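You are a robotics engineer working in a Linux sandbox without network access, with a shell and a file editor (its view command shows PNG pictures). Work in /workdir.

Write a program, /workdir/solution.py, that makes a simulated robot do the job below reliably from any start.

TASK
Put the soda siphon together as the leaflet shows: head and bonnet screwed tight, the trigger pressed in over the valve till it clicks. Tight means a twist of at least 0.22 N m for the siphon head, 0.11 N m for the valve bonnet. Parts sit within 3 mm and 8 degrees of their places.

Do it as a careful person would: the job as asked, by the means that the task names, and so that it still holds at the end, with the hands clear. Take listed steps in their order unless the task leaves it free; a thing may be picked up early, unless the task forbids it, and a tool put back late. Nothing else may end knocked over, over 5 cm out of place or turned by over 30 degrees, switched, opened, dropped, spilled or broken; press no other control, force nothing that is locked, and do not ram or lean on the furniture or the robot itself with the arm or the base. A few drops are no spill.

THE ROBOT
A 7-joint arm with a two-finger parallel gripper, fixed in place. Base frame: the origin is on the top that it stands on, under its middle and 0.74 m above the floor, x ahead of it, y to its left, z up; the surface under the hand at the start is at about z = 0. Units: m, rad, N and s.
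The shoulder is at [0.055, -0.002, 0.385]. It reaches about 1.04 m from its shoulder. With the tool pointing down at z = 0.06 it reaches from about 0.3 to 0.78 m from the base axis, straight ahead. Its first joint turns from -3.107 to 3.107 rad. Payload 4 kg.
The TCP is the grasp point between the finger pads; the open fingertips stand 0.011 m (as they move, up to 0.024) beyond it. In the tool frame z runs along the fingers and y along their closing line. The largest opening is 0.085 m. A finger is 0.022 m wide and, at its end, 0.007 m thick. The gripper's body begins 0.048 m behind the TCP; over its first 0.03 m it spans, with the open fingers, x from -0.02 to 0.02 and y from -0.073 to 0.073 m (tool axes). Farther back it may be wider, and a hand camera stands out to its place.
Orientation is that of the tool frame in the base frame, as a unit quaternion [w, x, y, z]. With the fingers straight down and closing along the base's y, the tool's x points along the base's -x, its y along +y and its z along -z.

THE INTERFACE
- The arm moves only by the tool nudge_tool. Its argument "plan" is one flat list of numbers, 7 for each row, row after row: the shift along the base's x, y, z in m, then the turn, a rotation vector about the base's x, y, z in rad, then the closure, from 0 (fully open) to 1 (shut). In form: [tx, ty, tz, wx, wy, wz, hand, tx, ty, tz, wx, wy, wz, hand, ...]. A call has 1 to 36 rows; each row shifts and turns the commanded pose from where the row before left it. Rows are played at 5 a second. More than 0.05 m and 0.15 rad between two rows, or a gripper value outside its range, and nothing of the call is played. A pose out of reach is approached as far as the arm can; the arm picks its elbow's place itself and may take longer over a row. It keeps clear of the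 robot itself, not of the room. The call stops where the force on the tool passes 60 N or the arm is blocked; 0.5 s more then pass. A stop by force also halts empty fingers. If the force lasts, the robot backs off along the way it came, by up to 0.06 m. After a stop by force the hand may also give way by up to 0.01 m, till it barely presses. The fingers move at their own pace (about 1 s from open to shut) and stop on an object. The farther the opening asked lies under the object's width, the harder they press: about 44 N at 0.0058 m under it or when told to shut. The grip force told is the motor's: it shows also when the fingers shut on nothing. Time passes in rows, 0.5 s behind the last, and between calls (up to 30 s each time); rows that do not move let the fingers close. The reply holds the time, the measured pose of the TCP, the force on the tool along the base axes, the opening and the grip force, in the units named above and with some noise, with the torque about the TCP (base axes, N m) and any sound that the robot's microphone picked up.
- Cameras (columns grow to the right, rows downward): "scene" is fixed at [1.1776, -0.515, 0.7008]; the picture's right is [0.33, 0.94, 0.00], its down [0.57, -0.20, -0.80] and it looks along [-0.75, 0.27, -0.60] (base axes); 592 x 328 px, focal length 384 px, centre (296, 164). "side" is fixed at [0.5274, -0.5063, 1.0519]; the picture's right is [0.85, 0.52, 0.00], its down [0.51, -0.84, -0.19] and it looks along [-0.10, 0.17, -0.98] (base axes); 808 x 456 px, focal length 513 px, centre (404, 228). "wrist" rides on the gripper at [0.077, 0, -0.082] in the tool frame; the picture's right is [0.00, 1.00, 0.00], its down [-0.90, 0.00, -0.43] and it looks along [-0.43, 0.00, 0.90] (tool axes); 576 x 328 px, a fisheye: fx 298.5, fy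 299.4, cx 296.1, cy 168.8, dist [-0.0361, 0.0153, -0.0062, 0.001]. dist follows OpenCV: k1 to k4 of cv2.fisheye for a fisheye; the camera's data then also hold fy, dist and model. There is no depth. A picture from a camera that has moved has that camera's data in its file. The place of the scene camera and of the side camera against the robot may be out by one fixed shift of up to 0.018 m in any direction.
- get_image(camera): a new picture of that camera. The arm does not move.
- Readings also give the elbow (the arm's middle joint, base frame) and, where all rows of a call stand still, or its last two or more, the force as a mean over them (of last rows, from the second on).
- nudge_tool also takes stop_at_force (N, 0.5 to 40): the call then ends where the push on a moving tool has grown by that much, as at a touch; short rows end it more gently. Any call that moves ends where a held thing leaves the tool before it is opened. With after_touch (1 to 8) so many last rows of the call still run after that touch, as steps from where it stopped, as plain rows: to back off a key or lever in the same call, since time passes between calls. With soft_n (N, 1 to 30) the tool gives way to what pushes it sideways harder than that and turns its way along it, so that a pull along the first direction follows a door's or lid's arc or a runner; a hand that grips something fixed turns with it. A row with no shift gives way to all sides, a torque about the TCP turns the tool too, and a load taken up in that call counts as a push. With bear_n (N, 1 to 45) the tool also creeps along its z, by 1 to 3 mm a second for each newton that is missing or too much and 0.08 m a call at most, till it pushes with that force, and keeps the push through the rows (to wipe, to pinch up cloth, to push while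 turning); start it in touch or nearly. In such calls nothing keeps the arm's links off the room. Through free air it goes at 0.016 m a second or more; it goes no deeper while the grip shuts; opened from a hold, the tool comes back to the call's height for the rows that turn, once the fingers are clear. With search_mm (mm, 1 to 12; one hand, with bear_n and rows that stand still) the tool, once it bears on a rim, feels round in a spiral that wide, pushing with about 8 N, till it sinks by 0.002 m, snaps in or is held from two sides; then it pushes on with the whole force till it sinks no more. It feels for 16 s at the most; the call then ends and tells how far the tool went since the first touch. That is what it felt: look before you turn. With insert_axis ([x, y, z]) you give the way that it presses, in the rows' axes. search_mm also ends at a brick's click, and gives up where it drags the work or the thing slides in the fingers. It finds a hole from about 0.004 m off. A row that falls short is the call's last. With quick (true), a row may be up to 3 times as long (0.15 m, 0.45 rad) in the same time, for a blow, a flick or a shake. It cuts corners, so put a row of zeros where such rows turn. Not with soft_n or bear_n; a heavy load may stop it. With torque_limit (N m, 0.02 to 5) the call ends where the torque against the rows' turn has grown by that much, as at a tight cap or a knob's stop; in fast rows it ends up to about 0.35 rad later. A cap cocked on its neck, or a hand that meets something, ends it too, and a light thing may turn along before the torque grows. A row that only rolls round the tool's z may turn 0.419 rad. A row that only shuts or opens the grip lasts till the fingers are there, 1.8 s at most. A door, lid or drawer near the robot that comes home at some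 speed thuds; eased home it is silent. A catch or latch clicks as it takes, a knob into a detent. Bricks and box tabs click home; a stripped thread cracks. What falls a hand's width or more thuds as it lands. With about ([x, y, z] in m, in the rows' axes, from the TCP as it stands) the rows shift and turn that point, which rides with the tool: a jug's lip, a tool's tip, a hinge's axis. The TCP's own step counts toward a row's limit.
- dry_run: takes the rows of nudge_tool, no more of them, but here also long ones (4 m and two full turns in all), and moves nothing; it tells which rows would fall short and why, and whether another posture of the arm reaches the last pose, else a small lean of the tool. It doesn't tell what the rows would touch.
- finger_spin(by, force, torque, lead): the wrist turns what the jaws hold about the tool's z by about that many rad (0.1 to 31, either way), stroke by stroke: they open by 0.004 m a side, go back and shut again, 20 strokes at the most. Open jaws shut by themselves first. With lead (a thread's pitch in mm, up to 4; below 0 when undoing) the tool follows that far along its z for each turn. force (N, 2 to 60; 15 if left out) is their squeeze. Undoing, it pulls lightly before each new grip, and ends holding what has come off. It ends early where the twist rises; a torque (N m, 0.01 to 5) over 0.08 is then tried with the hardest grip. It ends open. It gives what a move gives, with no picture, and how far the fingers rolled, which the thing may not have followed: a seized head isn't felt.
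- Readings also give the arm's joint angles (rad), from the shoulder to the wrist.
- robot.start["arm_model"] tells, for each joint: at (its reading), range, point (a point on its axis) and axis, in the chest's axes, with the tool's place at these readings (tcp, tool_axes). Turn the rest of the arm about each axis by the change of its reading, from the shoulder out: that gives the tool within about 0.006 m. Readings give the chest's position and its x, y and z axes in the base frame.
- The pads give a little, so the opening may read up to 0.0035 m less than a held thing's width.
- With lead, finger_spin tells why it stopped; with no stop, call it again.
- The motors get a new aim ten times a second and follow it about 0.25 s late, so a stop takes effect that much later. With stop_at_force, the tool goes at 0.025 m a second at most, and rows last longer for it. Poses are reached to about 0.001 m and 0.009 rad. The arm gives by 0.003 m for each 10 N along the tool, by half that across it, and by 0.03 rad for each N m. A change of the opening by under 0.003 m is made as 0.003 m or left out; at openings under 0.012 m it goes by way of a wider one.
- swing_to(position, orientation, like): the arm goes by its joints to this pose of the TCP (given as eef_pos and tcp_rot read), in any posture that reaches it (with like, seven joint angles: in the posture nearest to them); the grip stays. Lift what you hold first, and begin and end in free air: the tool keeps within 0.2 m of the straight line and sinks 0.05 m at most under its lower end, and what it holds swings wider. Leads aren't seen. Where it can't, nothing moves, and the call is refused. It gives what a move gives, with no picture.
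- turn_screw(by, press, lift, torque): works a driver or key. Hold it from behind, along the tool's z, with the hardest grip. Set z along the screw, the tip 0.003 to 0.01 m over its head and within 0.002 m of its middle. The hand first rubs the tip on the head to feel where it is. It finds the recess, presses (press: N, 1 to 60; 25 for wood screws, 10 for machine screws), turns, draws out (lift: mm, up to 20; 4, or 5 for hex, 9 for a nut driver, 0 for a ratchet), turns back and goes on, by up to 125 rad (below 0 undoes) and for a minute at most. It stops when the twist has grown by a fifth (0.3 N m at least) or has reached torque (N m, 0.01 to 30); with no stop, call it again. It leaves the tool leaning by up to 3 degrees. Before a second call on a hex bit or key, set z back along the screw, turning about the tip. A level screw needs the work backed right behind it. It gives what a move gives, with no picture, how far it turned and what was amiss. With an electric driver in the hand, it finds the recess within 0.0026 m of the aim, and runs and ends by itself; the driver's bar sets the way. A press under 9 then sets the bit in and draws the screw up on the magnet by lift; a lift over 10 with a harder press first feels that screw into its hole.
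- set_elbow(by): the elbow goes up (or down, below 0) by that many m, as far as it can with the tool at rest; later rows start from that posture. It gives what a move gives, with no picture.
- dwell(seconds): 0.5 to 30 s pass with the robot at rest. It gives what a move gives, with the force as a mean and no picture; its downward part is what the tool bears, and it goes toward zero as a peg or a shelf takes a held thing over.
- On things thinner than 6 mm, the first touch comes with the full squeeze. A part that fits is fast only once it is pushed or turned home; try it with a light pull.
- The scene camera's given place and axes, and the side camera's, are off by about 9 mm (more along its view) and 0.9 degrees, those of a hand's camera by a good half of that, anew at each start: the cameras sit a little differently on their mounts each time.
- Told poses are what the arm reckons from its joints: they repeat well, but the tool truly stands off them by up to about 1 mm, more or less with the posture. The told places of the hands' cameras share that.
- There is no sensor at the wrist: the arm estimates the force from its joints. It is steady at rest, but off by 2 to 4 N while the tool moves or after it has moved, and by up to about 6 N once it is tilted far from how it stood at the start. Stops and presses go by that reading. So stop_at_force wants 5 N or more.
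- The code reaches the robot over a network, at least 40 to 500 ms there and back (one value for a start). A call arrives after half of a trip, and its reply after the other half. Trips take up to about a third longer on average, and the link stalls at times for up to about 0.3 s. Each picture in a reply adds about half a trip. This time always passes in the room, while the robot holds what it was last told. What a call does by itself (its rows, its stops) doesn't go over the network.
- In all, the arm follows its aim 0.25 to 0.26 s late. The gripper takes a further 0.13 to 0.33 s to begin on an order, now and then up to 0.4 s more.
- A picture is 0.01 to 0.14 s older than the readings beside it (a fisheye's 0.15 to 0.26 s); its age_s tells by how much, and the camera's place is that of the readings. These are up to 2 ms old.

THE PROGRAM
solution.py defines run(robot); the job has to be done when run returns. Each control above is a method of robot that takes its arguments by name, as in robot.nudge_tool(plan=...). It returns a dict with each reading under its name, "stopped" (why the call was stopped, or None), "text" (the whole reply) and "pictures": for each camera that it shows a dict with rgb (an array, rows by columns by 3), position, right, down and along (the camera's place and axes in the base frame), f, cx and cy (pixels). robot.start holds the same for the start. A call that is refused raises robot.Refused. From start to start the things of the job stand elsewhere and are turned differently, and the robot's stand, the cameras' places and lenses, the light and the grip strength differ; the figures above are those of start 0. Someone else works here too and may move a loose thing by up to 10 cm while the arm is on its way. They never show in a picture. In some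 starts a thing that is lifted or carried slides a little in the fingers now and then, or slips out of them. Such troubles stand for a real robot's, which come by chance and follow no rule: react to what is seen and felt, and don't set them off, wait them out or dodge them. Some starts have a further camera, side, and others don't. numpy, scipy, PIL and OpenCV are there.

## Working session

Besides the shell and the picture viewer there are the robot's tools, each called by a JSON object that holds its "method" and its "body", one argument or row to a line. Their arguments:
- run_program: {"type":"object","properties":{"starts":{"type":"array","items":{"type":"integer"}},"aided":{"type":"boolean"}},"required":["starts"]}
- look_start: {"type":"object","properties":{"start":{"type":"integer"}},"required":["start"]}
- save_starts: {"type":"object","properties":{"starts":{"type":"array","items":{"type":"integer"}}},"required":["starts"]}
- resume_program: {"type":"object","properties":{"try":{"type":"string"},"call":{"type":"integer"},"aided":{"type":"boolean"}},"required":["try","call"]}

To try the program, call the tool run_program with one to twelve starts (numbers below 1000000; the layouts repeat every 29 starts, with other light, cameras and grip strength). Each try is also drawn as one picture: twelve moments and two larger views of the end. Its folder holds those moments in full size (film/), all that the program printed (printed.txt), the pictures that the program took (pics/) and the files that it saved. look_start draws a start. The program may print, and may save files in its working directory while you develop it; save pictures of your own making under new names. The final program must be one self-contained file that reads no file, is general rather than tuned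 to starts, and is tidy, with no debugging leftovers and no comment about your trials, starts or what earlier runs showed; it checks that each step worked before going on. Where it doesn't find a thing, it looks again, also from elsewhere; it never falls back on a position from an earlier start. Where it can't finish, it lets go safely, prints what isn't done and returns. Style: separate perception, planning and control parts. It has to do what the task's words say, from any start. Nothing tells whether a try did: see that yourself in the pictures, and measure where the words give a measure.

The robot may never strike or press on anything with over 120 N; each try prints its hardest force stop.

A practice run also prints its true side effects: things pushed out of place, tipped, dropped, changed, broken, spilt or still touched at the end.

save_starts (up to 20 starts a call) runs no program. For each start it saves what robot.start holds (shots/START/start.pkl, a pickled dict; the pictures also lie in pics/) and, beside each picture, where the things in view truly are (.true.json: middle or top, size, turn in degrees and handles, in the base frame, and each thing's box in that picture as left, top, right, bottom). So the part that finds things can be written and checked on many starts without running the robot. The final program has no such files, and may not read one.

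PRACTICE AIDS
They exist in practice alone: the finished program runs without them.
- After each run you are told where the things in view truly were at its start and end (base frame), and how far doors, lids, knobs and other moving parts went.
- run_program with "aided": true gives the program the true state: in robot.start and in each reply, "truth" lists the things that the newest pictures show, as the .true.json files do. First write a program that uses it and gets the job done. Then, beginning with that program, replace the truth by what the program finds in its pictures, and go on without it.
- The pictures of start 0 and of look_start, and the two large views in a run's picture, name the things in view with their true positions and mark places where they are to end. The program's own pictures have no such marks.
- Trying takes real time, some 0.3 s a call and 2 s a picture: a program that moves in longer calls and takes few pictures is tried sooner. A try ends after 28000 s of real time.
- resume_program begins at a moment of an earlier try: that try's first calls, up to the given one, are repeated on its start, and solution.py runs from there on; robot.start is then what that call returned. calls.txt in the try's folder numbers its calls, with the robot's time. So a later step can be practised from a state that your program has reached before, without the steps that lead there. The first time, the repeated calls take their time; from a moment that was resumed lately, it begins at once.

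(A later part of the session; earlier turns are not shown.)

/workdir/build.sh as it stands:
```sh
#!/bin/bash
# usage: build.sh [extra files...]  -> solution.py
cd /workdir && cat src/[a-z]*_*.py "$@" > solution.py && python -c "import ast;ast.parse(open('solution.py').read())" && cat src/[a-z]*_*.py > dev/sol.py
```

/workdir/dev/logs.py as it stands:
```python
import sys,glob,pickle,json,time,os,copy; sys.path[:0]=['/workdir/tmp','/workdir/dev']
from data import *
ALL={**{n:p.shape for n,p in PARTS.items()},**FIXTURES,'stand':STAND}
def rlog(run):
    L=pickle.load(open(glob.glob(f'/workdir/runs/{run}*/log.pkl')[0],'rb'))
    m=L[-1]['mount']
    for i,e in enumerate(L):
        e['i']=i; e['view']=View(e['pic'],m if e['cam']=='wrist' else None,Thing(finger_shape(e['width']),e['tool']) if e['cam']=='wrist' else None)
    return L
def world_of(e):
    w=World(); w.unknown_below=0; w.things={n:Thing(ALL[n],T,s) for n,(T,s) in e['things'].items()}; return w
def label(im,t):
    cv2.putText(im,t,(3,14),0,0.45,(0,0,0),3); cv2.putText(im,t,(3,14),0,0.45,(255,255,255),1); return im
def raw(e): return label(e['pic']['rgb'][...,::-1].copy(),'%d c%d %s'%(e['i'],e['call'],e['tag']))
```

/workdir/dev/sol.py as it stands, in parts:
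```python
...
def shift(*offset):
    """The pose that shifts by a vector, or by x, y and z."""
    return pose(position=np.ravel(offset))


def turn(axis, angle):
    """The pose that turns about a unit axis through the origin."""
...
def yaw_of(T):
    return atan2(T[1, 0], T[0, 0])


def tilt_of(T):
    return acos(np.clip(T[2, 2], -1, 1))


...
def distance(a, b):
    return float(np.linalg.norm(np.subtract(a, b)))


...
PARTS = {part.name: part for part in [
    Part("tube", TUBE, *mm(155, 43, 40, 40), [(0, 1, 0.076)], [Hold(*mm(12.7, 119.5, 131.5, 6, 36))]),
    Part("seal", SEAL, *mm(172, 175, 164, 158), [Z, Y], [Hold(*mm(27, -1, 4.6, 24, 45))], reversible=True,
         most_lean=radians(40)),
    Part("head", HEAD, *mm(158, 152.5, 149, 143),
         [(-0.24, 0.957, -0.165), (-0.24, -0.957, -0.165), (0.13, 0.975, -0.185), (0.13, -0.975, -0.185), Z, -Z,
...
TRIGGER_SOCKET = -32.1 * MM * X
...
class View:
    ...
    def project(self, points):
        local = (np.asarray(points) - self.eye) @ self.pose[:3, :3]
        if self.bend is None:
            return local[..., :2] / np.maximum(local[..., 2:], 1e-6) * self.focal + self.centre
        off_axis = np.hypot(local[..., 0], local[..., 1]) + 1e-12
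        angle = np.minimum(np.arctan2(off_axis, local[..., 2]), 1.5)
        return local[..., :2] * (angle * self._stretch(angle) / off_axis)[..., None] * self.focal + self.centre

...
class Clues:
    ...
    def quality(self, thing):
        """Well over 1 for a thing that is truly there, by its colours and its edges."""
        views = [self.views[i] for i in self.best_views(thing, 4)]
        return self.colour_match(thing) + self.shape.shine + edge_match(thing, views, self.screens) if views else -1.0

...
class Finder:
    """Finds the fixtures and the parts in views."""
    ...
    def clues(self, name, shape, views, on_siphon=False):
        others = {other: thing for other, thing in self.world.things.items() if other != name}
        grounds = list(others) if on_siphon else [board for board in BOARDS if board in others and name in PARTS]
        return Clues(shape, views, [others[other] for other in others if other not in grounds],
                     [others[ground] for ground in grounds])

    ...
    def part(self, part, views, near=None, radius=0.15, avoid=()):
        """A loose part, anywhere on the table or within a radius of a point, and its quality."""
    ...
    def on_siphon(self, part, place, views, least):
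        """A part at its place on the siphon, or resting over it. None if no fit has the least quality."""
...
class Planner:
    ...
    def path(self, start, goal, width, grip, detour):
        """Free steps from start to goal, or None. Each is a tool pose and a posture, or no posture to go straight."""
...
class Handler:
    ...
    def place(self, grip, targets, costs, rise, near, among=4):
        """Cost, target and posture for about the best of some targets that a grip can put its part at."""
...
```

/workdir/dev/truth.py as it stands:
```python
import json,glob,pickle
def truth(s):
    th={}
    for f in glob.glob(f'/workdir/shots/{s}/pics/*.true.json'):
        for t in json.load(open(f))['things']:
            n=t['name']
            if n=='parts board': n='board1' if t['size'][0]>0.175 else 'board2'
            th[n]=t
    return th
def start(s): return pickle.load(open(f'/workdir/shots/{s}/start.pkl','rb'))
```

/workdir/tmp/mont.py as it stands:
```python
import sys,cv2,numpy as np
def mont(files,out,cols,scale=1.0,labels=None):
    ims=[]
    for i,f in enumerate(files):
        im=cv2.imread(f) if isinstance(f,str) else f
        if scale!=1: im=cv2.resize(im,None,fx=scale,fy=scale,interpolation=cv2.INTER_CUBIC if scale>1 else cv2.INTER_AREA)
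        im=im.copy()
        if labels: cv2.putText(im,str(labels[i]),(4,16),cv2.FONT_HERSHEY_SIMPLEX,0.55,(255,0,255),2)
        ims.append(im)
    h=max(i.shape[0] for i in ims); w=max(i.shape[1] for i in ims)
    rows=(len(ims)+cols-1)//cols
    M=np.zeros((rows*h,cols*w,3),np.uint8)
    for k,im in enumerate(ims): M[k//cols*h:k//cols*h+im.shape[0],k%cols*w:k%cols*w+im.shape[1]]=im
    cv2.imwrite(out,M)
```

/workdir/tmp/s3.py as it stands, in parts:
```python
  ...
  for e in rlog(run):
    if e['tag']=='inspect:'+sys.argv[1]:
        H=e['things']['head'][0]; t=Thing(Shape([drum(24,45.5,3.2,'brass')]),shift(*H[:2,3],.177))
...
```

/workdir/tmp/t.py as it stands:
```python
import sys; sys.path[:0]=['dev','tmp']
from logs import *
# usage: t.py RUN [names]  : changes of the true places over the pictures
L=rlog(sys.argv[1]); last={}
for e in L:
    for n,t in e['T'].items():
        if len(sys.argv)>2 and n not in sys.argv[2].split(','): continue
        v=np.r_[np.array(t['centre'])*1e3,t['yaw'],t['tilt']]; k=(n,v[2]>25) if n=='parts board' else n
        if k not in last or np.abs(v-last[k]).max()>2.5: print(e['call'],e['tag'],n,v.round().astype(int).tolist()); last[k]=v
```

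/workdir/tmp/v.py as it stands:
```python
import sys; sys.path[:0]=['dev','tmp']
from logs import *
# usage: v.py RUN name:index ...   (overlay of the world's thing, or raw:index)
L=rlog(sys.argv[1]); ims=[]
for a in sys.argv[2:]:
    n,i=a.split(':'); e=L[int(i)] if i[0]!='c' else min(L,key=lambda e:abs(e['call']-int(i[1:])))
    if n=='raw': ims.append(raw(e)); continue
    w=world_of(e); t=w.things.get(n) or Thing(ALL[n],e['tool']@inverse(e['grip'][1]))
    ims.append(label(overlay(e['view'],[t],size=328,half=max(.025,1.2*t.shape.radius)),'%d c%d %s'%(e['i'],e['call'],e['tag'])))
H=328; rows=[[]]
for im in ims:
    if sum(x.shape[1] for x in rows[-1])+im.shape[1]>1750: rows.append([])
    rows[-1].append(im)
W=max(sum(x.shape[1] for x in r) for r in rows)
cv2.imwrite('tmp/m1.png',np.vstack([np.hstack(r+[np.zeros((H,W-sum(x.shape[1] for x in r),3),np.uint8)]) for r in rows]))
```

```bash
cd /workdir && cat runs/038_start54/trace.txt runs/038_start54/printed.txt; cat tmp/data.py; ls tmp dev; ls runs/*/log.pkl | wc -l; ls runs/*/log.pkl | tr '\n' ' '; df -h /workdir
```

```text
[27 73s] note stem q0.62 n12 err[ 0.8  0.  -0. ] tilt 94/95
[27 73s] survey mount [-1.7  3.6  6.6] err[ 0.  -0.   3.5] tilt 0/0 missing [] cpu 22
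[34 107s] note tube q1.00 n2 err[-0.6 -0.1  1.7] tilt 0/0
[39 116s] note tube q0.88 n3 err[-0.1 -0.  -0.3] tilt 0/0
[39 116s] note tube q0.73 n1 err[ 0.1  0.5 20.8] tilt 21/0
[43 122s] note tube q0.39 n2 -
[47 129s] note tube q0.05 n2 -
[47 129s] note tube q-1.00 n0 -
[52 144s] note tube q0.33 n2 -
[57 154s] note tube q-1.00 n2 -
[62 167s] note tube q-0.05 n2 -
[66 177s] note tube q-1.00 n2 -
[71 188s] note tube q-0.03 n2 -
[76 205s] note tube q0.49 n2 -
[77 209s] REFUSED swing_to it found n moved [1.44, 0.35, 0.0, 1.87, -0.0, 1.14, -2.2] from [0.6, 0.34, 0.01, 1.93, -0.01, 1.14, -1.86]
[78 212s] go_straight REFUSED -> True
[79 212s] REFUSED swing_to it found n moved [1.57, 0.39, -0.14, 1.85, 0.12, 1.16, -0.21] from [1.23, 0.36, -0.28, 1.86, 0.09, 1.15, -2.31]
[80 218s] go_straight REFUSED -> True
[80 218s] REFUSED swing_to it found n moved [1.91, 0.42, 0.0, 1.83, 0.15, 1.18, 1.89] from [1.09, 0.53, -0.85, 1.83, 0.41, 1.25, -0.55]
[81 224s] go_straight REFUSED -> True
[82 224s] note tube q0.54 n2 -
[82 224s] SETBACK in locate it wasn't found
[87 234s] on_siphon tube q0.07 NONE
[91 246s] on_siphon tube q-0.02 NONE
[91 246s] state_of tube loose
[96 261s] note tube q-0.19 n2 -
[101 279s] note tube q-1.00 n2 -
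[105 288s] note tube q1.29 n2 err[ 137.4 -130.8  -68. ] tilt 86/0
[113 305s] note tube q-0.32 n2 -
[113 305s] note tube q-1.00 n1 -
[122 323s] note tube q-1.00 n2 -
[127 331s] note tube q0.40 n2 -
[131 340s] note tube q0.26 n2 -
[138 356s] note tube q-0.28 n2 -
The tube: it wasn't found.
  ~^^^^^^^^^^^^^
  File "solution.py", line 2422, in bring
    thing = self.world.things[part.name] if seen else self.lookout.locate(part, self.loose)
                                                      ~~~~~~~~~~~~~~~~~~~^^^^^^^^^^^^^^^^^^
  File "solution.py", line 2532, in g
    try: r=f(self,*a,**k)
           ~^^^^^^^^^^^^^
  File "solution.py", line 2029, in locate
    self.note(part, self.look_over(spot), avoid=mistakes)
    ~~~~~~~~~^^^^^^^^^^^^^^^^^^^^^^^^^^^^^^^^^^^^^^^^^^^^
  File "solution.py", line 2532, in g
    try: r=f(self,*a,**k)
           ~^^^^^^^^^^^^^
  File "solution.py", line 2013, in note
    thing, quality = self.finder.part(part, views, near, radius, avoid)
                     ~~~~~~~~~~~~~~~~^^^^^^^^^^^^^^^^^^^^^^^^^^^^^^^^^^
  File "solution.py", line 942, in part
    for T in (thing.pose, clues.climb([thing.pose], clues.fill, leaning=True)[0][0], *nearby):
                          ~~~~~~~~~~~^^^^^^^^^^^^^^^^^^^^^^^^^^^^^^^^^^^^^^^^
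  File "solution.py", line 758, in climb
    scores = score(tried)
  File "solution.py", line 731, in fill
    return (total / seen).reshape(poses.shape[:-2])
            ~~~~~~^~~~~~
ZeroDivisionError: division by zero

dev:
__pycache__
ba.py
ba2.py
base.py
bottles.json
cam.py
collect.py
data.py
dims.py
drops.py
ed.py
kin.py
logs.py
mkresume.py
mkresume2.py
models.py
mounts.pkl
resume.py
shape.py
sol.py
trace.py
truth.py
tune.py

tmp:
a.txt
a_old.txt
b.txt
b1.py
ba1.py
bt.py
c.py
c1.py
cal.py
col.pkl
col.py
e1.py
e2.py
e3.py
e4.py
e5.py
e6.py
e7.py
e8.py
f1.py
f2.py
f3.py
f4.py
g1.py
h0.py
h1.py
h2.py
h3.pkl
h3.py
h4.py
k1.py
k2.py
k3.py
k4.py
lay.py
leaf.png
m1.png
m2.png
mont.py
o1.py
o1.txt
o2.py
o2.txt
o3.py
p1.py
p1_new.txt
p2.py
p2_after.txt
p2_before.txt
p3.py
par.sh
par2.sh
plot.py
q.py
r1.py
rest.py
rl.txt
rl2.txt
rl3.txt
rl4.txt
s1.py
s2.py
s2.sh
s3.py
st.py
st2.py
sum.py
t.py
t1.py
t2.py
t27.py
t3.py
tab.py
unused.py
v.py
v1.py
v2.py
v3.py
w.py
w1.py
w2.py
w3.py
x8.pkl
z1.py
73
runs/004_start0/log.pkl runs/005_start8/log.pkl runs/006_start8/log.pkl runs/007_start8/log.pkl runs/009_start8/log.pkl runs/010_start8/log.pkl runs/011_start8/log.pkl runs/012_start8/log.pkl runs/013_start8/log.pkl runs/014_start8/log.pkl runs/015_start8/log.pkl runs/018_start8/log.pkl runs/020_start8/log.pkl runs/021_start8/log.pkl runs/023_start8/log.pkl runs/024_start8/log.pkl runs/025_start0/log.pkl runs/025_start3/log.pkl runs/026_start1/log.pkl runs/026_start12/log.pkl runs/026_start14/log.pkl runs/026_start16/log.pkl runs/026_start19/log.pkl runs/026_start2/log.pkl runs/026_start4/log.pkl runs/026_start5/log.pkl runs/026_start6/log.pkl runs/026_start7/log.pkl runs/026_start8/log.pkl runs/026_start9/log.pkl runs/028_start0/log.pkl runs/028_start2/log.pkl runs/029_start3/log.pkl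 runs/029_start6/log.pkl runs/030_start10/log.pkl runs/030_start4/log.pkl runs/030_start9/log.pkl runs/031_start13/log.pkl runs/031_start14/log.pkl runs/032_start17/log.pkl runs/032_start20/log.pkl runs/032_start22/log.pkl runs/032_start24/log.pkl runs/032_start26/log.pkl runs/033_start23/log.pkl runs/033_start27/log.pkl runs/033_start29/log.pkl runs/033_start30/log.pkl runs/033_start32/log.pkl runs/033_start34/log.pkl runs/034_start48/log.pkl runs/035_start30/log.pkl runs/035_start31/log.pkl runs/035_start37/log.pkl runs/035_start38/log.pkl runs/035_start40/log.pkl runs/035_start41/log.pkl runs/035_start42/log.pkl runs/035_start43/log.pkl runs/036_start44/log.pkl runs/037_start44/log.pkl runs/038_start46/log.pkl runs/038_start47/log.pkl runs/038_start49/log.pkl runs/038_start50/log.pkl runs/038_start51/log.pkl runs/038_start52/log.pkl runs/038_start53/log.pkl runs/038_start54/log.pkl runs/038_start55/log.pkl runs/038_start56/log.pkl runs/038_start57/log.pkl runs/038_start58/log.pkl Filesystem      Size  Used Avail Use% Mounted on
/dev/vda        252G  4.5G   77G   6% /cat: tmp/data.py: No such file or directory
```

```bash
cd /workdir && cat dev/data.py dev/ed.py; cat tmp/q.py; cat tmp/par.sh tmp/par2.sh; OMP_NUM_THREADS=1 python tmp/v.py 038_start54 tube:c31 tube:c34 tube:c39 raw:c31 raw:c34 raw:c39
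```

```text
import sys,glob,pickle,json,time,os,copy; sys.path[:0]=['/workdir/tmp','/workdir/dev']
from sol import *; import sol
from mont import mont
import truth as TR
np.set_printoptions(precision=2,suppress=True,linewidth=200)
STARTS=[0,1,2,3,4,5,6,7,8,9,12,14,16,19]
NAMES={'dip tube':'tube','neck seal':'seal','siphon head':'head','valve stem':'stem','valve spring':'spring','valve bonnet':'bonnet','siphon trigger':'trigger','siphon bottle':'bottle','leaflet':'leaflet'}
def load(s,cal=True):
    L=pickle.load(open(glob.glob(f'/workdir/runs/02[56]_start{s}/log.pkl')[0],'rb'))
    M=pickle.load(open('/workdir/dev/mounts.pkl','rb')).get(s) if cal else None
    for e in L:
        e['view']=View(e['pic'],M['mount'] if M and e['cam']=='wrist' else None,Thing(finger_shape(e['width']),e['tool']) if e['cam']=='wrist' else None)
        e['T']={('board1' if t['size'][0]>0.175 else 'board2') if t['name']=='parts board' else NAMES[t['name']]:t for t in e['truth'] or []}
    return L,M
def alltruth(L):
    T={}
    for e in L[::-1]: T.update(e['T'])
    return T
def tpose(n,t,sh):
    d=radians; Rm=turn(Z,d(t['yaw']))
    if n=='head' and t['tilt']>45: Rm=Rm@turn(Y,d(11))@turn(X,d(99.5))@turn(Z,-.045)
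    elif t['tilt']>45: Rm=Rm@turn(X,d(t['tilt']))
    return shift(t['centre'])@Rm@shift(-sh.middle)
def overlay(view,things,mid=None,half=None,size=400,screens=(),draw=True):
    if mid is None: mid=things[0].middle
    if half is None: half=1.15*things[0].shape.radius
    z=mid-view.eye; d=np.linalg.norm(z); A=axes_along(z,view.pose[:3,0]); g=(np.arange(size)+.5)/size*2*half-half
    P=mid+g[None,:,None]*A[:,0]+g[:,None,None]*A[:,1]; im=view.sample(view.rgb,view.project(P),cv2.INTER_CUBIC)[...,::-1].copy()
    for t in things if draw else ():
        p,_=t.shape.outline(apply(inverse(t.pose),view.eye),half/40); p=apply(t.pose,p)
        for o in list(things)+list(screens):
            if o is not t and len(p): p=p[~o.hides(p,view.eye)]
        Q=(p-view.eye)@A; Q=Q[:,:2]/Q[:,2:]*d
        for x,y in (Q+half)/(2*half)*size-.5:
            if abs(x)<5000 and abs(y)<5000: cv2.circle(im,(int(x*8),int(y*8)),6,(255,0,255),-1,cv2.LINE_AA,3)
    return im
def mx(M): return np.r_[M[:3,3]*1000,rotvec_between(np.eye(4),M)*1000]
SH=dict(tube=TUBE,seal=SEAL,head=HEAD,stem=STEM,spring=SPRING,bonnet=BONNET,trigger=TRIGGER)
FX=dict(bottle=BOTTLE,holder=HOLDER,board1=TUBE_BOARD,board2=PIN_BOARD,leaflet=LEAFLET)
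def fixtures(M): return {n:Thing(sh,M[n]@(shift(0,.005,0) if n=='leaflet' else np.eye(4))) for n,sh in FX.items()}
FN={'board1':'tube board','board2':'pin board'}
def perr(n,A,B):
    sh=SH.get(n) or FX[n]; d=np.linalg.norm(apply(A,sh.middle)-apply(B,sh.middle))*1000
    if n in('head','trigger') or n in FX and n!='bottle': a=np.linalg.norm(rotvec_between(A,B))
    else:
        a=acos(np.clip(A[:3,2]@B[:3,2],-1,1))
        if n in('seal','spring'): a=min(a,pi-a)
    return d,np.degrees(a)
def sub(path, old, new, count=1):
    path='/workdir/src/'+path if '/' not in path else path
    s=open(path).read()
    assert old in s, (path, old[:60])
    open(path,'w').write(s.replace(old,new,count))
def cut(path, start, end, new):
    path='/workdir/src/'+path if '/' not in path else path
    s=open(path).read(); i=s.index(start); j=s.index(end,i) if end else len(s)
    open(path,'w').write(s[:i]+new+s[j:])
import sys; sys.path[:0]=['dev','tmp']
from logs import *
np.set_printoptions(precision=2,suppress=True,linewidth=200)
L=rlog('038_start57'); rs=np.arange(9,14.1,.5); print(rs); acc=[]
for e in L:
    t=e['T'].get('bonnet')
    if t and t['tilt']>170 and t['centre'][2]<.02 and e['tag'] in('locate:bonnet','confirm:bonnet') and distance(e['view'].eye,t['centre'])<.22:
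        T=shift(*t['centre'][:2],0)@BONNET.resting(-Z); v=e['view']; th=fit(Thing(Shape(BONNET.solids),T),[v],FLAT,(3,2,1,1))
        r=np.arange(9,14.1,.25)[:,None,None]*MM; ring=np.array([heading(a) for a in circle(48)])
        s=v.sample(v.smooth,v.project(apply(th.pose,r*ring))); acc.append(np.linalg.norm(np.diff(s,axis=0),axis=2).mean(1))
print(np.c_[np.arange(9.125,14,.25),np.mean(acc,0)*10].T)
#!/bin/bash
export OMP_NUM_THREADS=1; cd /workdir; s=$1; shift; (python $s 0,1,2,3,4,5,6 "$@" > tmp/a.txt 2>&1 & python $s 7,8,9,12,14,16,19 "$@" > tmp/b.txt 2>&1; wait); cat tmp/a.txt tmp/b.txt
#!/bin/bash
export OMP_NUM_THREADS=1; cd /workdir; s=$1; shift; (python $s $(seq -s, 0 14) "$@" > tmp/a.txt 2>&1 & python $s $(seq -s, 15 28) "$@" > tmp/b.txt 2>&1; wait); cat tmp/a.txt tmp/b.txt
```

View /workdir/tmp/m1.png

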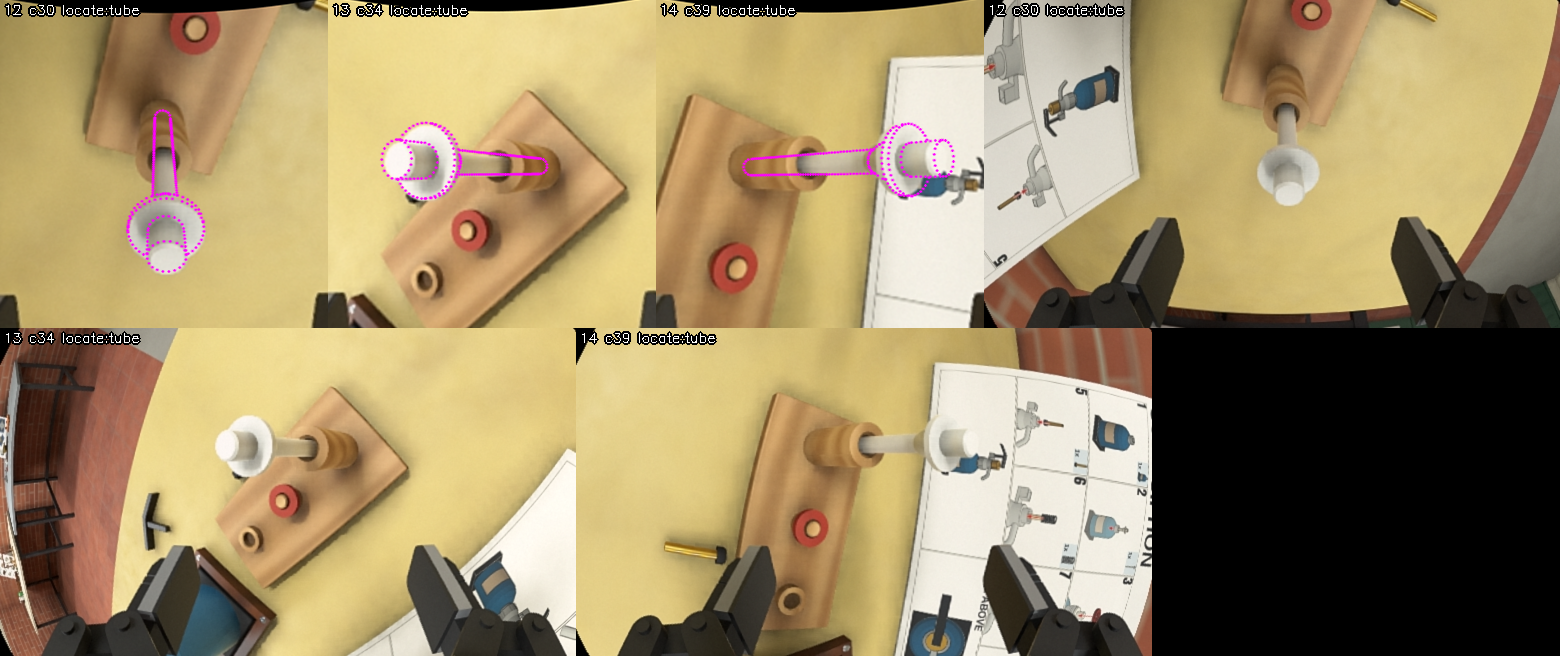

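```bash
cd /workdir && for f in o1 o2 o3 f4; do echo "== $f"; cat tmp/$f.py; done; grep -h "on_siphon tube" runs/03[58]*/trace.txt | awk '{print $5}' | sort | tr '\n' ' '
```

```text
== o1
import sys; sys.path.insert(0,'dev')
from data import *
ims=[]
for s in (1,8,12):
    L,M=load(s)
    b,h=Thing(BOTTLE,M['bottle']),Thing(HOLDER,M['holder'])
    c=[]
    for i,e in enumerate(L):
        if e['cam']!='wrist' or i<10: continue
        v=e['view']; sh=v.shows(apply(b.pose,BOTTLE.points)).mean(); d=unit(v.eye-b.middle)
        c.append((sh*(1-d[2]),i))
    for i in (6,sorted(c)[-1][1],sorted(c)[-2][1],sorted(c)[-3][1]):
        ims.append(overlay(L[i]['view'],[b,h],size=440))
mont(ims,'tmp/m1.png',4)
== o2
import sys; sys.path.insert(0,'dev')
from data import *
def best(L,th,n,dmin=0):
    c=[]
    for i,e in enumerate(L):
        if e['cam']!='wrist' or e['tag']=='finger': continue
        v=e['view']; sh=v.shows(apply(th.pose,th.shape.points)).mean(); d=np.linalg.norm(v.eye-th.middle)
        c.append((sh**3/d,i))
    return [i for _,i in sorted(c)[::-1][:n]]
if __name__=='__main__':
  ims=[]
  for s in (0,8):
    L,M=load(s); T=alltruth(L)
    for n,sh in (('board1',TUBE_BOARD),('board2',PIN_BOARD),('leaflet',LEAFLET)):
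        if n not in T: continue
        t=T[n]; print(s,n,t); th=Thing(sh,tpose(n,t,sh))
        for i in best(L,th,2): ims.append(overlay(L[i]['view'],[th],size=440))
  mont(ims,'tmp/m1.png',4)
== o3
import sys; sys.path[:0]=['dev','tmp']
from data import *
SH=dict(tube=TUBE,seal=SEAL,head=HEAD,stem=STEM,spring=SPRING,bonnet=BONNET,trigger=TRIGGER)
ims=[]
for s in map(int,sys.argv[1].split(',')):
    L,M=load(s)
    for e in L:
        n=NAMES.get(e['tag'])
        if n in SH and n in e['T'] and (len(sys.argv)<3 or n in sys.argv[2]):
            th=Thing(SH[n],tpose(n,e['T'][n],SH[n])); ims.append(overlay(e['view'],[th],size=290,half=1.2*SH[n].radius,draw=len(sys.argv)<4))
mont(ims,'tmp/m1.png',6)
== f4
import sys; sys.path[:0]=['dev','tmp']
from data import *
B=json.load(open('dev/bottles.json'))
for s in range(29):
    st=TR.start(s); out=[]; t0=time.time()
    for n,p in st['pictures'].items():
        v=View(p,None,st['width'] if n=='wrist' else None); w=World(); w.things={}; th,q=Finder(w).fixture('bottle',[v])
        out.append(f"{n} {q:.2f} {np.linalg.norm(th.pose[:2,3]-B[str(s)][:2])*1000:.0f}" if th else n+' -')
    print(s,' | '.join(out),round(time.time()-t0,1))
q-0.02 q0.07 q0.72 q0.76 q0.78 q0.81 q0.82 q0.83 q0.85 q0.86 q0.88 q0.88 q0.89 q0.90 q0.92 q0.94 q0.94 q0.94 q0.95 q0.97 q0.97 q0.98 q1.00 q1.01 q1.04 q1.05 q1.06 q1.06 q1.08 q1.09 q1.10 q1.11 q1.13 q1.14 q1.16 
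```

```bash
cd /workdir && cp dev/sol.py tmp/sol_old.py && cat > tmp/ev1.py <<'EOF'
# close-view location of loose parts, on logs: quality and error
import sys; sys.path[:0]=['dev','tmp']
from logs import *
def groups(L,prefix):
    G=[]
    for e in L:
        if e['tag'].startswith(prefix):
            if G and G[-1][-1]['i']==e['i']-1 and G[-1][-1]['tag']==e['tag']: G[-1].append(e)
            else: G.append([e])
    return G
def full_world(e,L):
    w=world_of(e); w.table.bare[:]=True; w.table.outline=e.get('outline'); return w
if __name__=='__main__':
  for run in sys.argv[1].split(','):
    L=rlog(run+'/' if False else run); names=sys.argv[2].split(',') if len(sys.argv)>2 else list(PARTS); seen=set()
    for G in groups(L,'locate:'):
        n=G[0]['tag'].split(':')[1]
        if n not in names: continue
        C=[e for e in G if n in e['T'] and abs(distance(e['view'].eye,e['T'][n]['centre'])-.18)<.06 and np.abs(e['view'].project(np.array(e['T'][n]['centre']))-[296,127]).max()<60][:2]
        if len(C)<2: continue
        t=C[-1]['T'][n]; key=(n,tuple(np.round(t['centre'],2)))
        if key in seen: continue
        seen.add(key); w=full_world(C[0],L); w.things.pop(n,None); t0=time.process_time()
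        th,q=Finder(w).part(PARTS[n],[e['view'] for e in C],np.array(t['centre']))
        print('L',run,'c%d'%C[-1]['call'],n,'q %.2f'%q,*(['err %.1f tilt %.0f/%d'%(distance(th.middle,t['centre'])*1e3,np.degrees(tilt_of(th.pose)),t['tilt'])] if th else []),'cpu %.1f'%(time.process_time()-t0),flush=True)
    for G in groups(L,'inspect:'):
        n=G[0]['tag'].split(':')[1]; order=list(PARTS)
        for m in [n]+[x for x in order[order.index(n)+1:][:1]]:
            if m in('stem','spring') or m not in names: continue
            e=L[min(G[-1]['i']+1,len(L)-1)] if m!=n else G[0]
            w=full_world(e,L); w.things.pop(m,None); p=PARTS[m]
            if m not in('tube','seal','head') and 'head' not in w.things: continue
            T=w.things['bottle' if m in('tube','seal','head') else 'head'].pose; place=shift(*T[:2,3],p.seat)@turn(Z,yaw_of(T))
            if m=='trigger': place=place@shift(TRIGGER_SOCKET)
            if m=='head' and 'head' in e['things']: place=shift(place[:3,3])@turn(Z,yaw_of(e['things']['head'][0]))
            V=[e['view'] for e in G[:2]]; F=Finder(w); t0=time.process_time(); th=F.on_siphon(p,place,V,-9); q=F.clues(m,p.shape,V,True).quality(th); t=G[1]['T'].get(m) if len(G)>1 else None
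            there=bool(t) and t['centre'][2]>.1 and distance(t['centre'][:2],place[:2,3])<.05
            print('S' if there else 'N',run,'c%d'%G[0]['call'],m,'q %.2f'%q,*(['err %.1f tilt %.0f/%d'%(distance(th.middle,t['centre'])*1e3,np.degrees(tilt_of(th.pose)),t['tilt'])] if there else []),'cpu %.1f'%(time.process_time()-t0),flush=True)
EOF
cat > tmp/ev.sh <<'EOF'
#!/bin/bash
# usage: ev.sh OUT [names]
export OMP_NUM_THREADS=1; cd /workdir; o=$1; shift
A=033_start23,033_start27,033_start29,033_start32,033_start34,035_start30,035_start31,035_start37,035_start38,035_start40,035_start41,035_start42,035_start43,038_start46
B=038_start47,038_start49,038_start50,038_start51,038_start52,038_start53,038_start54,038_start55,038_start56,038_start57,038_start58
(python tmp/ev1.py $A "$@" > tmp/a.txt 2>&1 & python tmp/ev1.py $B "$@" > tmp/b.txt 2>&1; wait); cat tmp/a.txt tmp/b.txt > $o
EOF
cat > tmp/evs.py <<'EOF'
import sys,numpy as np,collections
for f in sys.argv[1:]:
    D=collections.defaultdict(list); print('==',f)
    for l in open(f):
        p=l.split()
        if p and p[0] in 'LSN' and len(p)>5: D[p[0],p[3]].append((float(p[5]),float(p[7]) if p[6]=='err' else 0,float(p[-1])))
        else: print(l,end='')
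    for k in sorted(D):
        a=np.array(D[k]); s=np.sort(a[:,0]); print(*k,'n',len(a),'q low',s[:3],'med %.2f'%np.median(s),'high',s[-2:],'err med %.1f'%np.median(a[:,1]),np.sort(a[:,1])[-3:],'cpu %.1f'%a[:,2].mean())
EOF
chmod +x tmp/ev.sh; ./build.sh; time tmp/ev.sh tmp/ev_old.txt; python tmp/evs.py tmp/ev_old.txt
```

```text
== tmp/ev_old.txt
L bonnet n 25 q low [0.77 0.99 1.02] med 1.46 high [1.63 1.65] err med 0.6 [1.1 1.5 3.1] cpu 0.3
L head n 29 q low [1.17 1.3  1.33] med 1.42 high [1.56 1.64] err med 1.0 [1.7 1.8 3.6] cpu 0.7
L seal n 24 q low [1.2  1.24 1.25] med 1.32 high [1.35 1.36] err med 0.9 [1.2 1.4 1.8] cpu 0.7
L spring n 24 q low [0.72 1.02 1.34] med 1.47 high [1.55 1.58] err med 0.6 [1.2 1.2 2. ] cpu 0.2
L stem n 27 q low [1.14 1.17 1.21] med 1.45 high [1.56 1.6 ] err med 0.7 [0.9 1.1 1.1] cpu 0.5
L trigger n 32 q low [1.17 1.26 1.28] med 1.44 high [1.57 1.6 ] err med 1.6 [2.2 2.3 2.4] cpu 0.6
L tube n 25 q low [0.84 1.   1.07] med 1.28 high [1.37 1.39] err med 0.5 [1.1 1.4 1.8] cpu 0.8
N bonnet n 22 q low [-0.31 -0.31 -0.29] med -0.21 high [-0.13 -0.1 ] err med 0.0 [0. 0. 0.] cpu 0.7
N head n 50 q low [-0.45 -0.39 -0.39] med -0.27 high [-0.15 -0.14] err med 0.0 [0. 0. 0.] cpu 3.1
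N seal n 25 q low [-0.7  -0.44 -0.39] med -0.31 high [-0.24 -0.23] err med 0.0 [0. 0. 0.] cpu 0.5
N trigger n 23 q low [-0.97 -0.79 -0.78] med -0.68 high [-0.44 -0.4 ] err med 0.0 [0. 0. 0.] cpu 0.9
N tube n 1 q low [0.07] med 0.07 high [0.07] err med 0.0 [0.] cpu 0.6
S bonnet n 20 q low [0.96 1.1  1.37] med 1.53 high [1.62 1.63] err med 0.6 [0.9 1.  1.6] cpu 0.3
S head n 24 q low [0.28 0.39 0.42] med 1.29 high [1.48 1.5 ] err med 1.1 [30.9 31.1 32.5] cpu 1.8
S seal n 45 q low [0.93 0.95 0.95] med 1.09 high [1.27 1.31] err med 0.8 [1.4 1.5 1.5] cpu 0.2
S trigger n 20 q low [1.17 1.19 1.19] med 1.26 high [1.4  1.45] err med 1.4 [2.3 2.4 2.4] cpu 0.3
S tube n 24 q low [0.66 0.81 0.84] med 1.04 high [1.14 1.16] err med 0.8 [1.9 2.  2. ] cpu 0.3
real	3m35.055s
user	6m25.404s
sys	0m1.629s
```

```bash
cd /workdir && grep "^S.*head" tmp/ev_old.txt | sort -k6 -n | head -6; grep "^L.*bonnet" tmp/ev_old.txt | sort -k6 -n | head -4;  grep "^L.*spring" tmp/ev_old.txt | sort -k6 -n | head -3; grep -h "on_siphon head" runs/03[358]*/trace.txt | cut -c1-120 | sort -k5 | head
```

```text
S 038_start46 c216 head q 0.28 err 31.1 tilt 2/43 cpu 2.5
S 038_start46 c199 head q 0.39 err 30.9 tilt 1/44 cpu 2.6
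S 038_start46 c118 head q 0.42 err 32.5 tilt 0/44 cpu 2.5
S 033_start27 c121 head q 0.97 err 0.7 tilt 1/0 cpu 1.9
S 033_start34 c121 head q 1.04 err 1.1 tilt 1/0 cpu 1.9
S 033_start29 c115 head q 1.14 err 0.8 tilt 1/0 cpu 1.8
L 038_start57 c998 bonnet q 0.77 err 3.1 tilt 180/180 cpu 0.3
L 035_start43 c239 bonnet q 0.99 err 0.5 tilt 0/0 cpu 0.4
L 038_start51 c278 bonnet q 1.02 err 1.5 tilt 0/0 cpu 0.4
L 038_start57 c468 bonnet q 1.30 err 0.7 tilt 0/180 cpu 0.3
L 038_start49 c256 spring q 0.72 err 0.9 tilt 90/90 cpu 0.5
L 038_start52 c293 spring q 1.02 err 1.1 tilt 90/90 cpu 0.2
L 033_start27 c232 spring q 1.34 err 0.4 tilt 0/0 cpu 0.2
[108 270s] on_siphon head q-0.16 NONE
[103 250s] on_siphon head q-0.18 NONE
[197 541s] on_siphon head q-0.18 NONE
[202 563s] on_siphon head q-0.22 NONE cpu 5
[172 401s] on_siphon head q-0.24 NONE
[129 344s] on_siphon head q-0.25 NONE
[134 364s] on_siphon head q-0.26 NONE
[177 424s] on_siphon head q-0.28 NONE
[135 320s] on_siphon head q-0.31 NONE
[140 342s] on_siphon head q-0.37 NONE
```

```bash
cd /workdir && export OMP_NUM_THREADS=1; python tmp/t.py 038_start46 head; sed -n 1,200p runs/038_start46/trace.txt | grep -n "head" | cut -c1-160 | head -40; python tmp/v.py 038_start46 raw:c118 raw:c120 raw:c199
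```

```text
5 survey head [725, -249, 16, -14, 100]
118 inspect:head head [481, -198, 180, 123, 44]
228 locate:head head [301, -129, -704, 134, 144]
231 locate:head head [263, -139, -724, 145, 100]
27:[101 265s] note head q1.43 n2 err[-0.6 -1.4  0.6] tilt 99/100 yaw -14/-14
28:[101 265s] locate head at [ 724.4 -250.4   16.6]
29:[101 265s] transfer head a90 back-4 up0 tilt18 g-0.2 c2.3
32:[114 297s] INJECTED drop head [ 492.1 -201.2  180.6]
34:[120 311s] on_siphon head q0.42 NONE
35:[125 329s] on_siphon head q0.32 NONE
36:[125 329s] state_of head loose cpu 8
37:[125 329s] note head q-1.00 n0 -
38:[129 340s] note head q1.32 n2 err[-245.1 -257.9 -163.4] tilt 99/44 yaw -78/123
39:[137 356s] note head q-1.00 n2 -
40:[137 356s] note head q-1.00 n1 -
41:[142 365s] note head q0.85 n2 err[ 692.3 -173.9 -137.4] tilt 60/44 yaw 4/123
42:[146 373s] note head q1.44 n2 err[ 323.3   84.2 -166.4] tilt 93/44 yaw 40/123
43:[154 390s] note head q-1.00 n2 -
44:[154 390s] note head q-1.00 n1 -
45:[159 402s] note head q0.13 n2 -
46:[164 417s] note head q0.99 n2 err[-226.1 -258.2 -163.4] tilt 99/44 yaw -101/123
47:[172 434s] note head q-1.00 n2 -
48:[172 434s] note head q-1.00 n1 -
49:[178 447s] note head q-1.00 n2 -
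50:[185 469s] note head q-1.00 n2 -
51:[192 484s] note head q-1.00 n2 -
52:[196 492s] note head q-1.00 n2 -
54:[202 508s] on_siphon head q0.39 NONE
55:[207 526s] on_siphon head q0.92 off [-0.7 -1.2 13.2] err[ 15.6 -10.1   3.1] tilt 43/44 yaw -1/123 cpu 5
56:[207 526s] state_of head askew cpu 8
57:[207 526s] transfer head a0 back0 up0 tilt43 g0.3 c1.5
61:[218 552s] on_siphon head q0.28 NONE
62:[222 565s] on_siphon head q0.31 NONE
63:[222 565s] state_of head loose cpu 8
64:[222 565s] note head q-1.00 n0 -
65:[226 580s] note head q0.71 n2 err[-102.8 -122.8 -125.4] tilt 60/43 yaw -129/123
66:[227 585s]     locate:head swing  [ 402.7 -347.8  140.2] F [0.4, 1.6, 0.0] tz 0.1 w42.0 ['heard: thud, thud, thud, thud']
67:[231 597s] note head q-1.00 n2 -
68:[231 597s] note head q-1.00 n1 -
69:[236 610s] note head q-0.06 n2 -
70:[241 629s] note head q-1.00 n2 -
71:[246 640s] note head q-1.00 n2 -
72:[251 661s] note head q-1.00 n2 -
73:[256 674s] note head q-1.00 n2 -
```

View /workdir/tmp/m1.png

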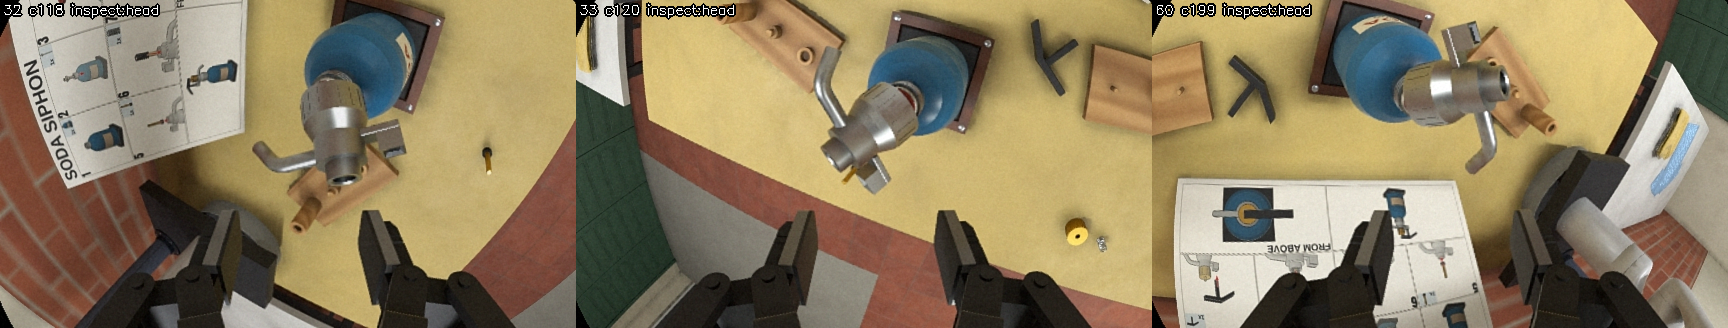

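```bash
cd /workdir && export OMP_NUM_THREADS=1; for s in 47 56; do python tmp/t.py 038_start$s head; grep -n "head" runs/038_start$s/trace.txt | cut -c1-160 | head -14; done; sed -n 55,62p runs/038_start46/trace.txt | cut -c1-200; grep -h -A3 "SETBACK in .* slipped" runs/03[0-7]*/trace.txt | cut -c1-150 | head -70
```

```text
3 survey head [486, -397, 16, 58, 100]
126 inspect:head head [-584, -965, -724, -108, 100]
34:[112 298s] note head q1.49 n2 err[0.2 0.2 0.6] tilt 99/100 yaw 59/58
35:[112 298s] locate head at [ 486.2 -396.8   16.6]
36:[112 298s] transfer head a90 back-8 up0 tilt10 g-0.3 c1.7
39:[123 330s] INJECTED drop head [ 431.8 -322.3  194.9]
42:[125 334s]     inspect:head swing  [ 391.6 -275.9  268.4] F [1.4, -1.0, -0.8] tz 0.05 w54.1 ['heard: thud, thud, thud']
43:[129 344s] on_siphon head q-0.25 NONE
44:[134 364s] on_siphon head q-0.26 NONE
45:[134 364s] state_of head loose cpu 8
46:[138 377s] note head q-1.00 n2 -
47:[142 386s] note head q0.70 n2 err[1658.6  546.2  766.6] tilt 60/100 yaw 3/-108
48:[146 396s] note head q-1.00 n2 -
49:[146 396s] note head q-1.00 n1 -
50:[150 407s] note head q0.80 n2 err[1347.9  980.3  766.6] tilt 60/100 yaw 174/-108
51:[155 423s] note head q-1.00 n2 -
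4 survey head [353, -391, 16, 137, 100]
126 locate:head head [73, -1851, -719, 16, 100]
32:[113 265s] note head q1.44 n2 err[0.5 0.6 0.6] tilt 99/100 yaw 137/137
33:[113 265s] locate head at [ 353.5 -390.4   16.6]
34:[113 265s] transfer head a80 back-4 up0 tilt20 g-0.1 c2.7
37:[123 284s] INJECTED drop head [ 351.8 -405.8  120.5]
39:[125 287s]     locate:head swing  [ 338.4 -398.2  293.2] F [-0.1, 0.9, -1.7] tz -0.1 w54.1 ['heard: thud, thud']
40:[129 297s] note head q0.45 n2 -
41:[134 309s] note head q-1.00 n2 -
42:[139 325s] note head q-1.00 n2 -
43:[143 335s] note head q-1.00 n2 -
44:[149 353s] note head q-0.29 n2 -
45:[154 366s] note head q-1.00 n2 -
46:[159 378s] note head q0.53 n2 -
47:[163 388s] note head q-1.00 n2 -
48:[167 392s] note head q-1.00 n2 -
[207 526s] on_siphon head q0.92 off [-0.7 -1.2 13.2] err[ 15.6 -10.1   3.1] tilt 43/44 yaw -1/123 cpu 5
[207 526s] state_of head askew cpu 8
[207 526s] transfer head a0 back0 up0 tilt43 g0.3 c1.5
[211 539s] confirm q0.74 err[ 14.7 -10.8   3.1] tilt 43/44 yaw -1/123
[213 544s]     pick nudge stop_a=6 [ 470.4 -228.7  206.1] F [-0.9, 0.5, 0.8] tz -0.04 w42.3 ['stopped in row 10: force']
[214 545s] SETBACK in pick the fingers met something on their way to it
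[218 552s] on_siphon head q0.28 NONE
[222 565s] on_siphon head q0.31 NONE
[106 260s] SETBACK in insert it slipped out of the fingers
[107 262s]     locate:head swing  [ 444.6 -647.7  278.7] F [-0.1, -1.3, 3.2] tz -0.04 w32.8 ['heard: thud, thud']
[110 270s] note head q-1.00 n2 -
[114 277s] note head q0.49 n2 -
--
[73 191s] SETBACK in insert it slipped out of the fingers
[78 204s] note seal q1.45 n2 err[-0.6 -0.2 -1. ] tilt 8/20
[84 215s] note seal q1.27 n2 err[-1.2  0.2 -1.3] tilt 14/20
[84 215s] transfer seal a45 back0 up2 tilt32 g0.8 c3.2
--
[138 321s] SETBACK in pick it slipped out of the fingers
[143 330s] note head q1.29 n2 err[-1.4 -0.1  0.6] tilt 99/100 yaw -67/-66
[150 344s] note head q1.15 n2 err[-1.2  0.2  0.6] tilt 99/100 yaw -67/-66
[150 344s] transfer head a90 back-8 up0 tilt10 g-0.3 c2.3
--
[280 626s] SETBACK in pick it slipped out of the fingers
[285 636s] note spring q1.08 n2 err[-0.8 -0.1 -0.2] tilt 90/90
[293 652s] note spring q0.98 n2 err[-1.   0.4 -0.2] tilt 90/90
[297 659s] note spring q0.95 n3 err[-0.9  0.6 -0.2] tilt 90/90
--
[114 282s] SETBACK in insert it slipped out of the fingers
[118 290s] note head q1.09 n2 err[1.  0.  0.6] tilt 99/100 yaw 62/63
[125 304s] note head q0.79 n2 err[ 0.9 -0.   0.6] tilt 99/100 yaw 64/63
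[130 320s] note head q0.73 n3 err[ 0.6 -0.6  0.6] tilt 99/100 yaw 64/63
--
[261 545s] SETBACK in insert it slipped out of the fingers
[265 553s] note bonnet q1.46 n2 err[ 0.9  1.1 -0.1] tilt 0/0
[272 565s] note bonnet q1.31 n2 err[ 0.4  0.3 -0.1] tilt 0/0
[272 565s] transfer bonnet a15 back0 up0 tilt15 g0.2 c0.9
--
[70 176s] SETBACK in insert it slipped out of the fingers
[75 188s] note seal q1.55 n2 err[ 0.1 -0.1  0.1] tilt 18/23
[81 206s] note seal q1.19 n2 err[-0.2 -0.4 -0.8] tilt 10/23
[81 206s] transfer seal a45 back0 up0 tilt35 g0.0 c1.7
--
[70 171s] SETBACK in insert it slipped out of the fingers
[75 184s] note seal q1.50 n2 err[ 0.3 -1.6 -2. ] tilt 16/150
[80 197s] note seal q1.26 n2 err[-0.1 -0.7 -1.3] tilt 21/150
[80 197s] transfer seal a45 back0 up0 tilt24 g0.0 c1.6
--
[227 527s] SETBACK in insert it slipped out of the fingers
[231 535s] note head q1.60 n2 err[-0.2 -1.   0.6] tilt 99/100 yaw 44/45
[238 549s] note head q1.33 n2 err[-1.3  1.   0.6] tilt 99/100 yaw 44/45
[238 549s] transfer head a66 back2 up0 tilt36 g0.1 c2.6
--
[424 930s] SETBACK in pick it slipped out of the fingers
[430 943s] note bonnet q1.19 n2 err[-0.2 -1.  -0.1] tilt 0/0
[437 956s] note bonnet q1.50 n2 err[-0.2 -0.4 -0.1] tilt 0/0
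[437 956s] transfer bonnet a0 back0 up0 tilt0 g0.0 c0.3
--
[323 807s] SETBACK in insert it slipped out of the fingers
[327 817s] note trigger q1.42 n2 err[-1.2  0.3 -0.5] tilt 90/90 yaw 12/12
[335 835s] note trigger q1.51 n2 err[-1.5 -0.1 -0.5] tilt 90/90 yaw 12/12
[335 835s] transfer trigger a72 back4 up0 tilt18 g0.2 c3.5
--
[338 826s] SETBACK in insert it slipped out of the fingers
[342 835s] note trigger q1.26 n2 err[-0.9 -0.7  0.5] tilt 90/86 yaw -59/-58
[347 846s] note trigger q1.23 n2 err[-0.3  0.3  0.3] tilt 86/86 yaw -59/-58
[347 846s] transfer trigger a90 back6 up0 tilt5 g0.2 c2.7
--
[48 141s] SETBACK in insert it slipped out of the fingers
[52 147s] on_siphon tube q0.87 NONE
[56 160s] on_siphon tube q0.69 off [ 0.2  0.7 -0.1] err[-0.1 -0.  -0.3] tilt 1/0
[56 160s] state_of tube home
--
[212 500s] SETBACK in insert it slipped out of the fingers
[217 512s] note stem q1.16 n2 err[-0.3 -0.2 -0. ] tilt 94/95
[225 530s] note stem q1.53 n2 err[-0.3 -0.1 -0. ] tilt 94/95
[225 530s] transfer stem a100 back4 up0 tilt6 g0.2 c3.5
--
```

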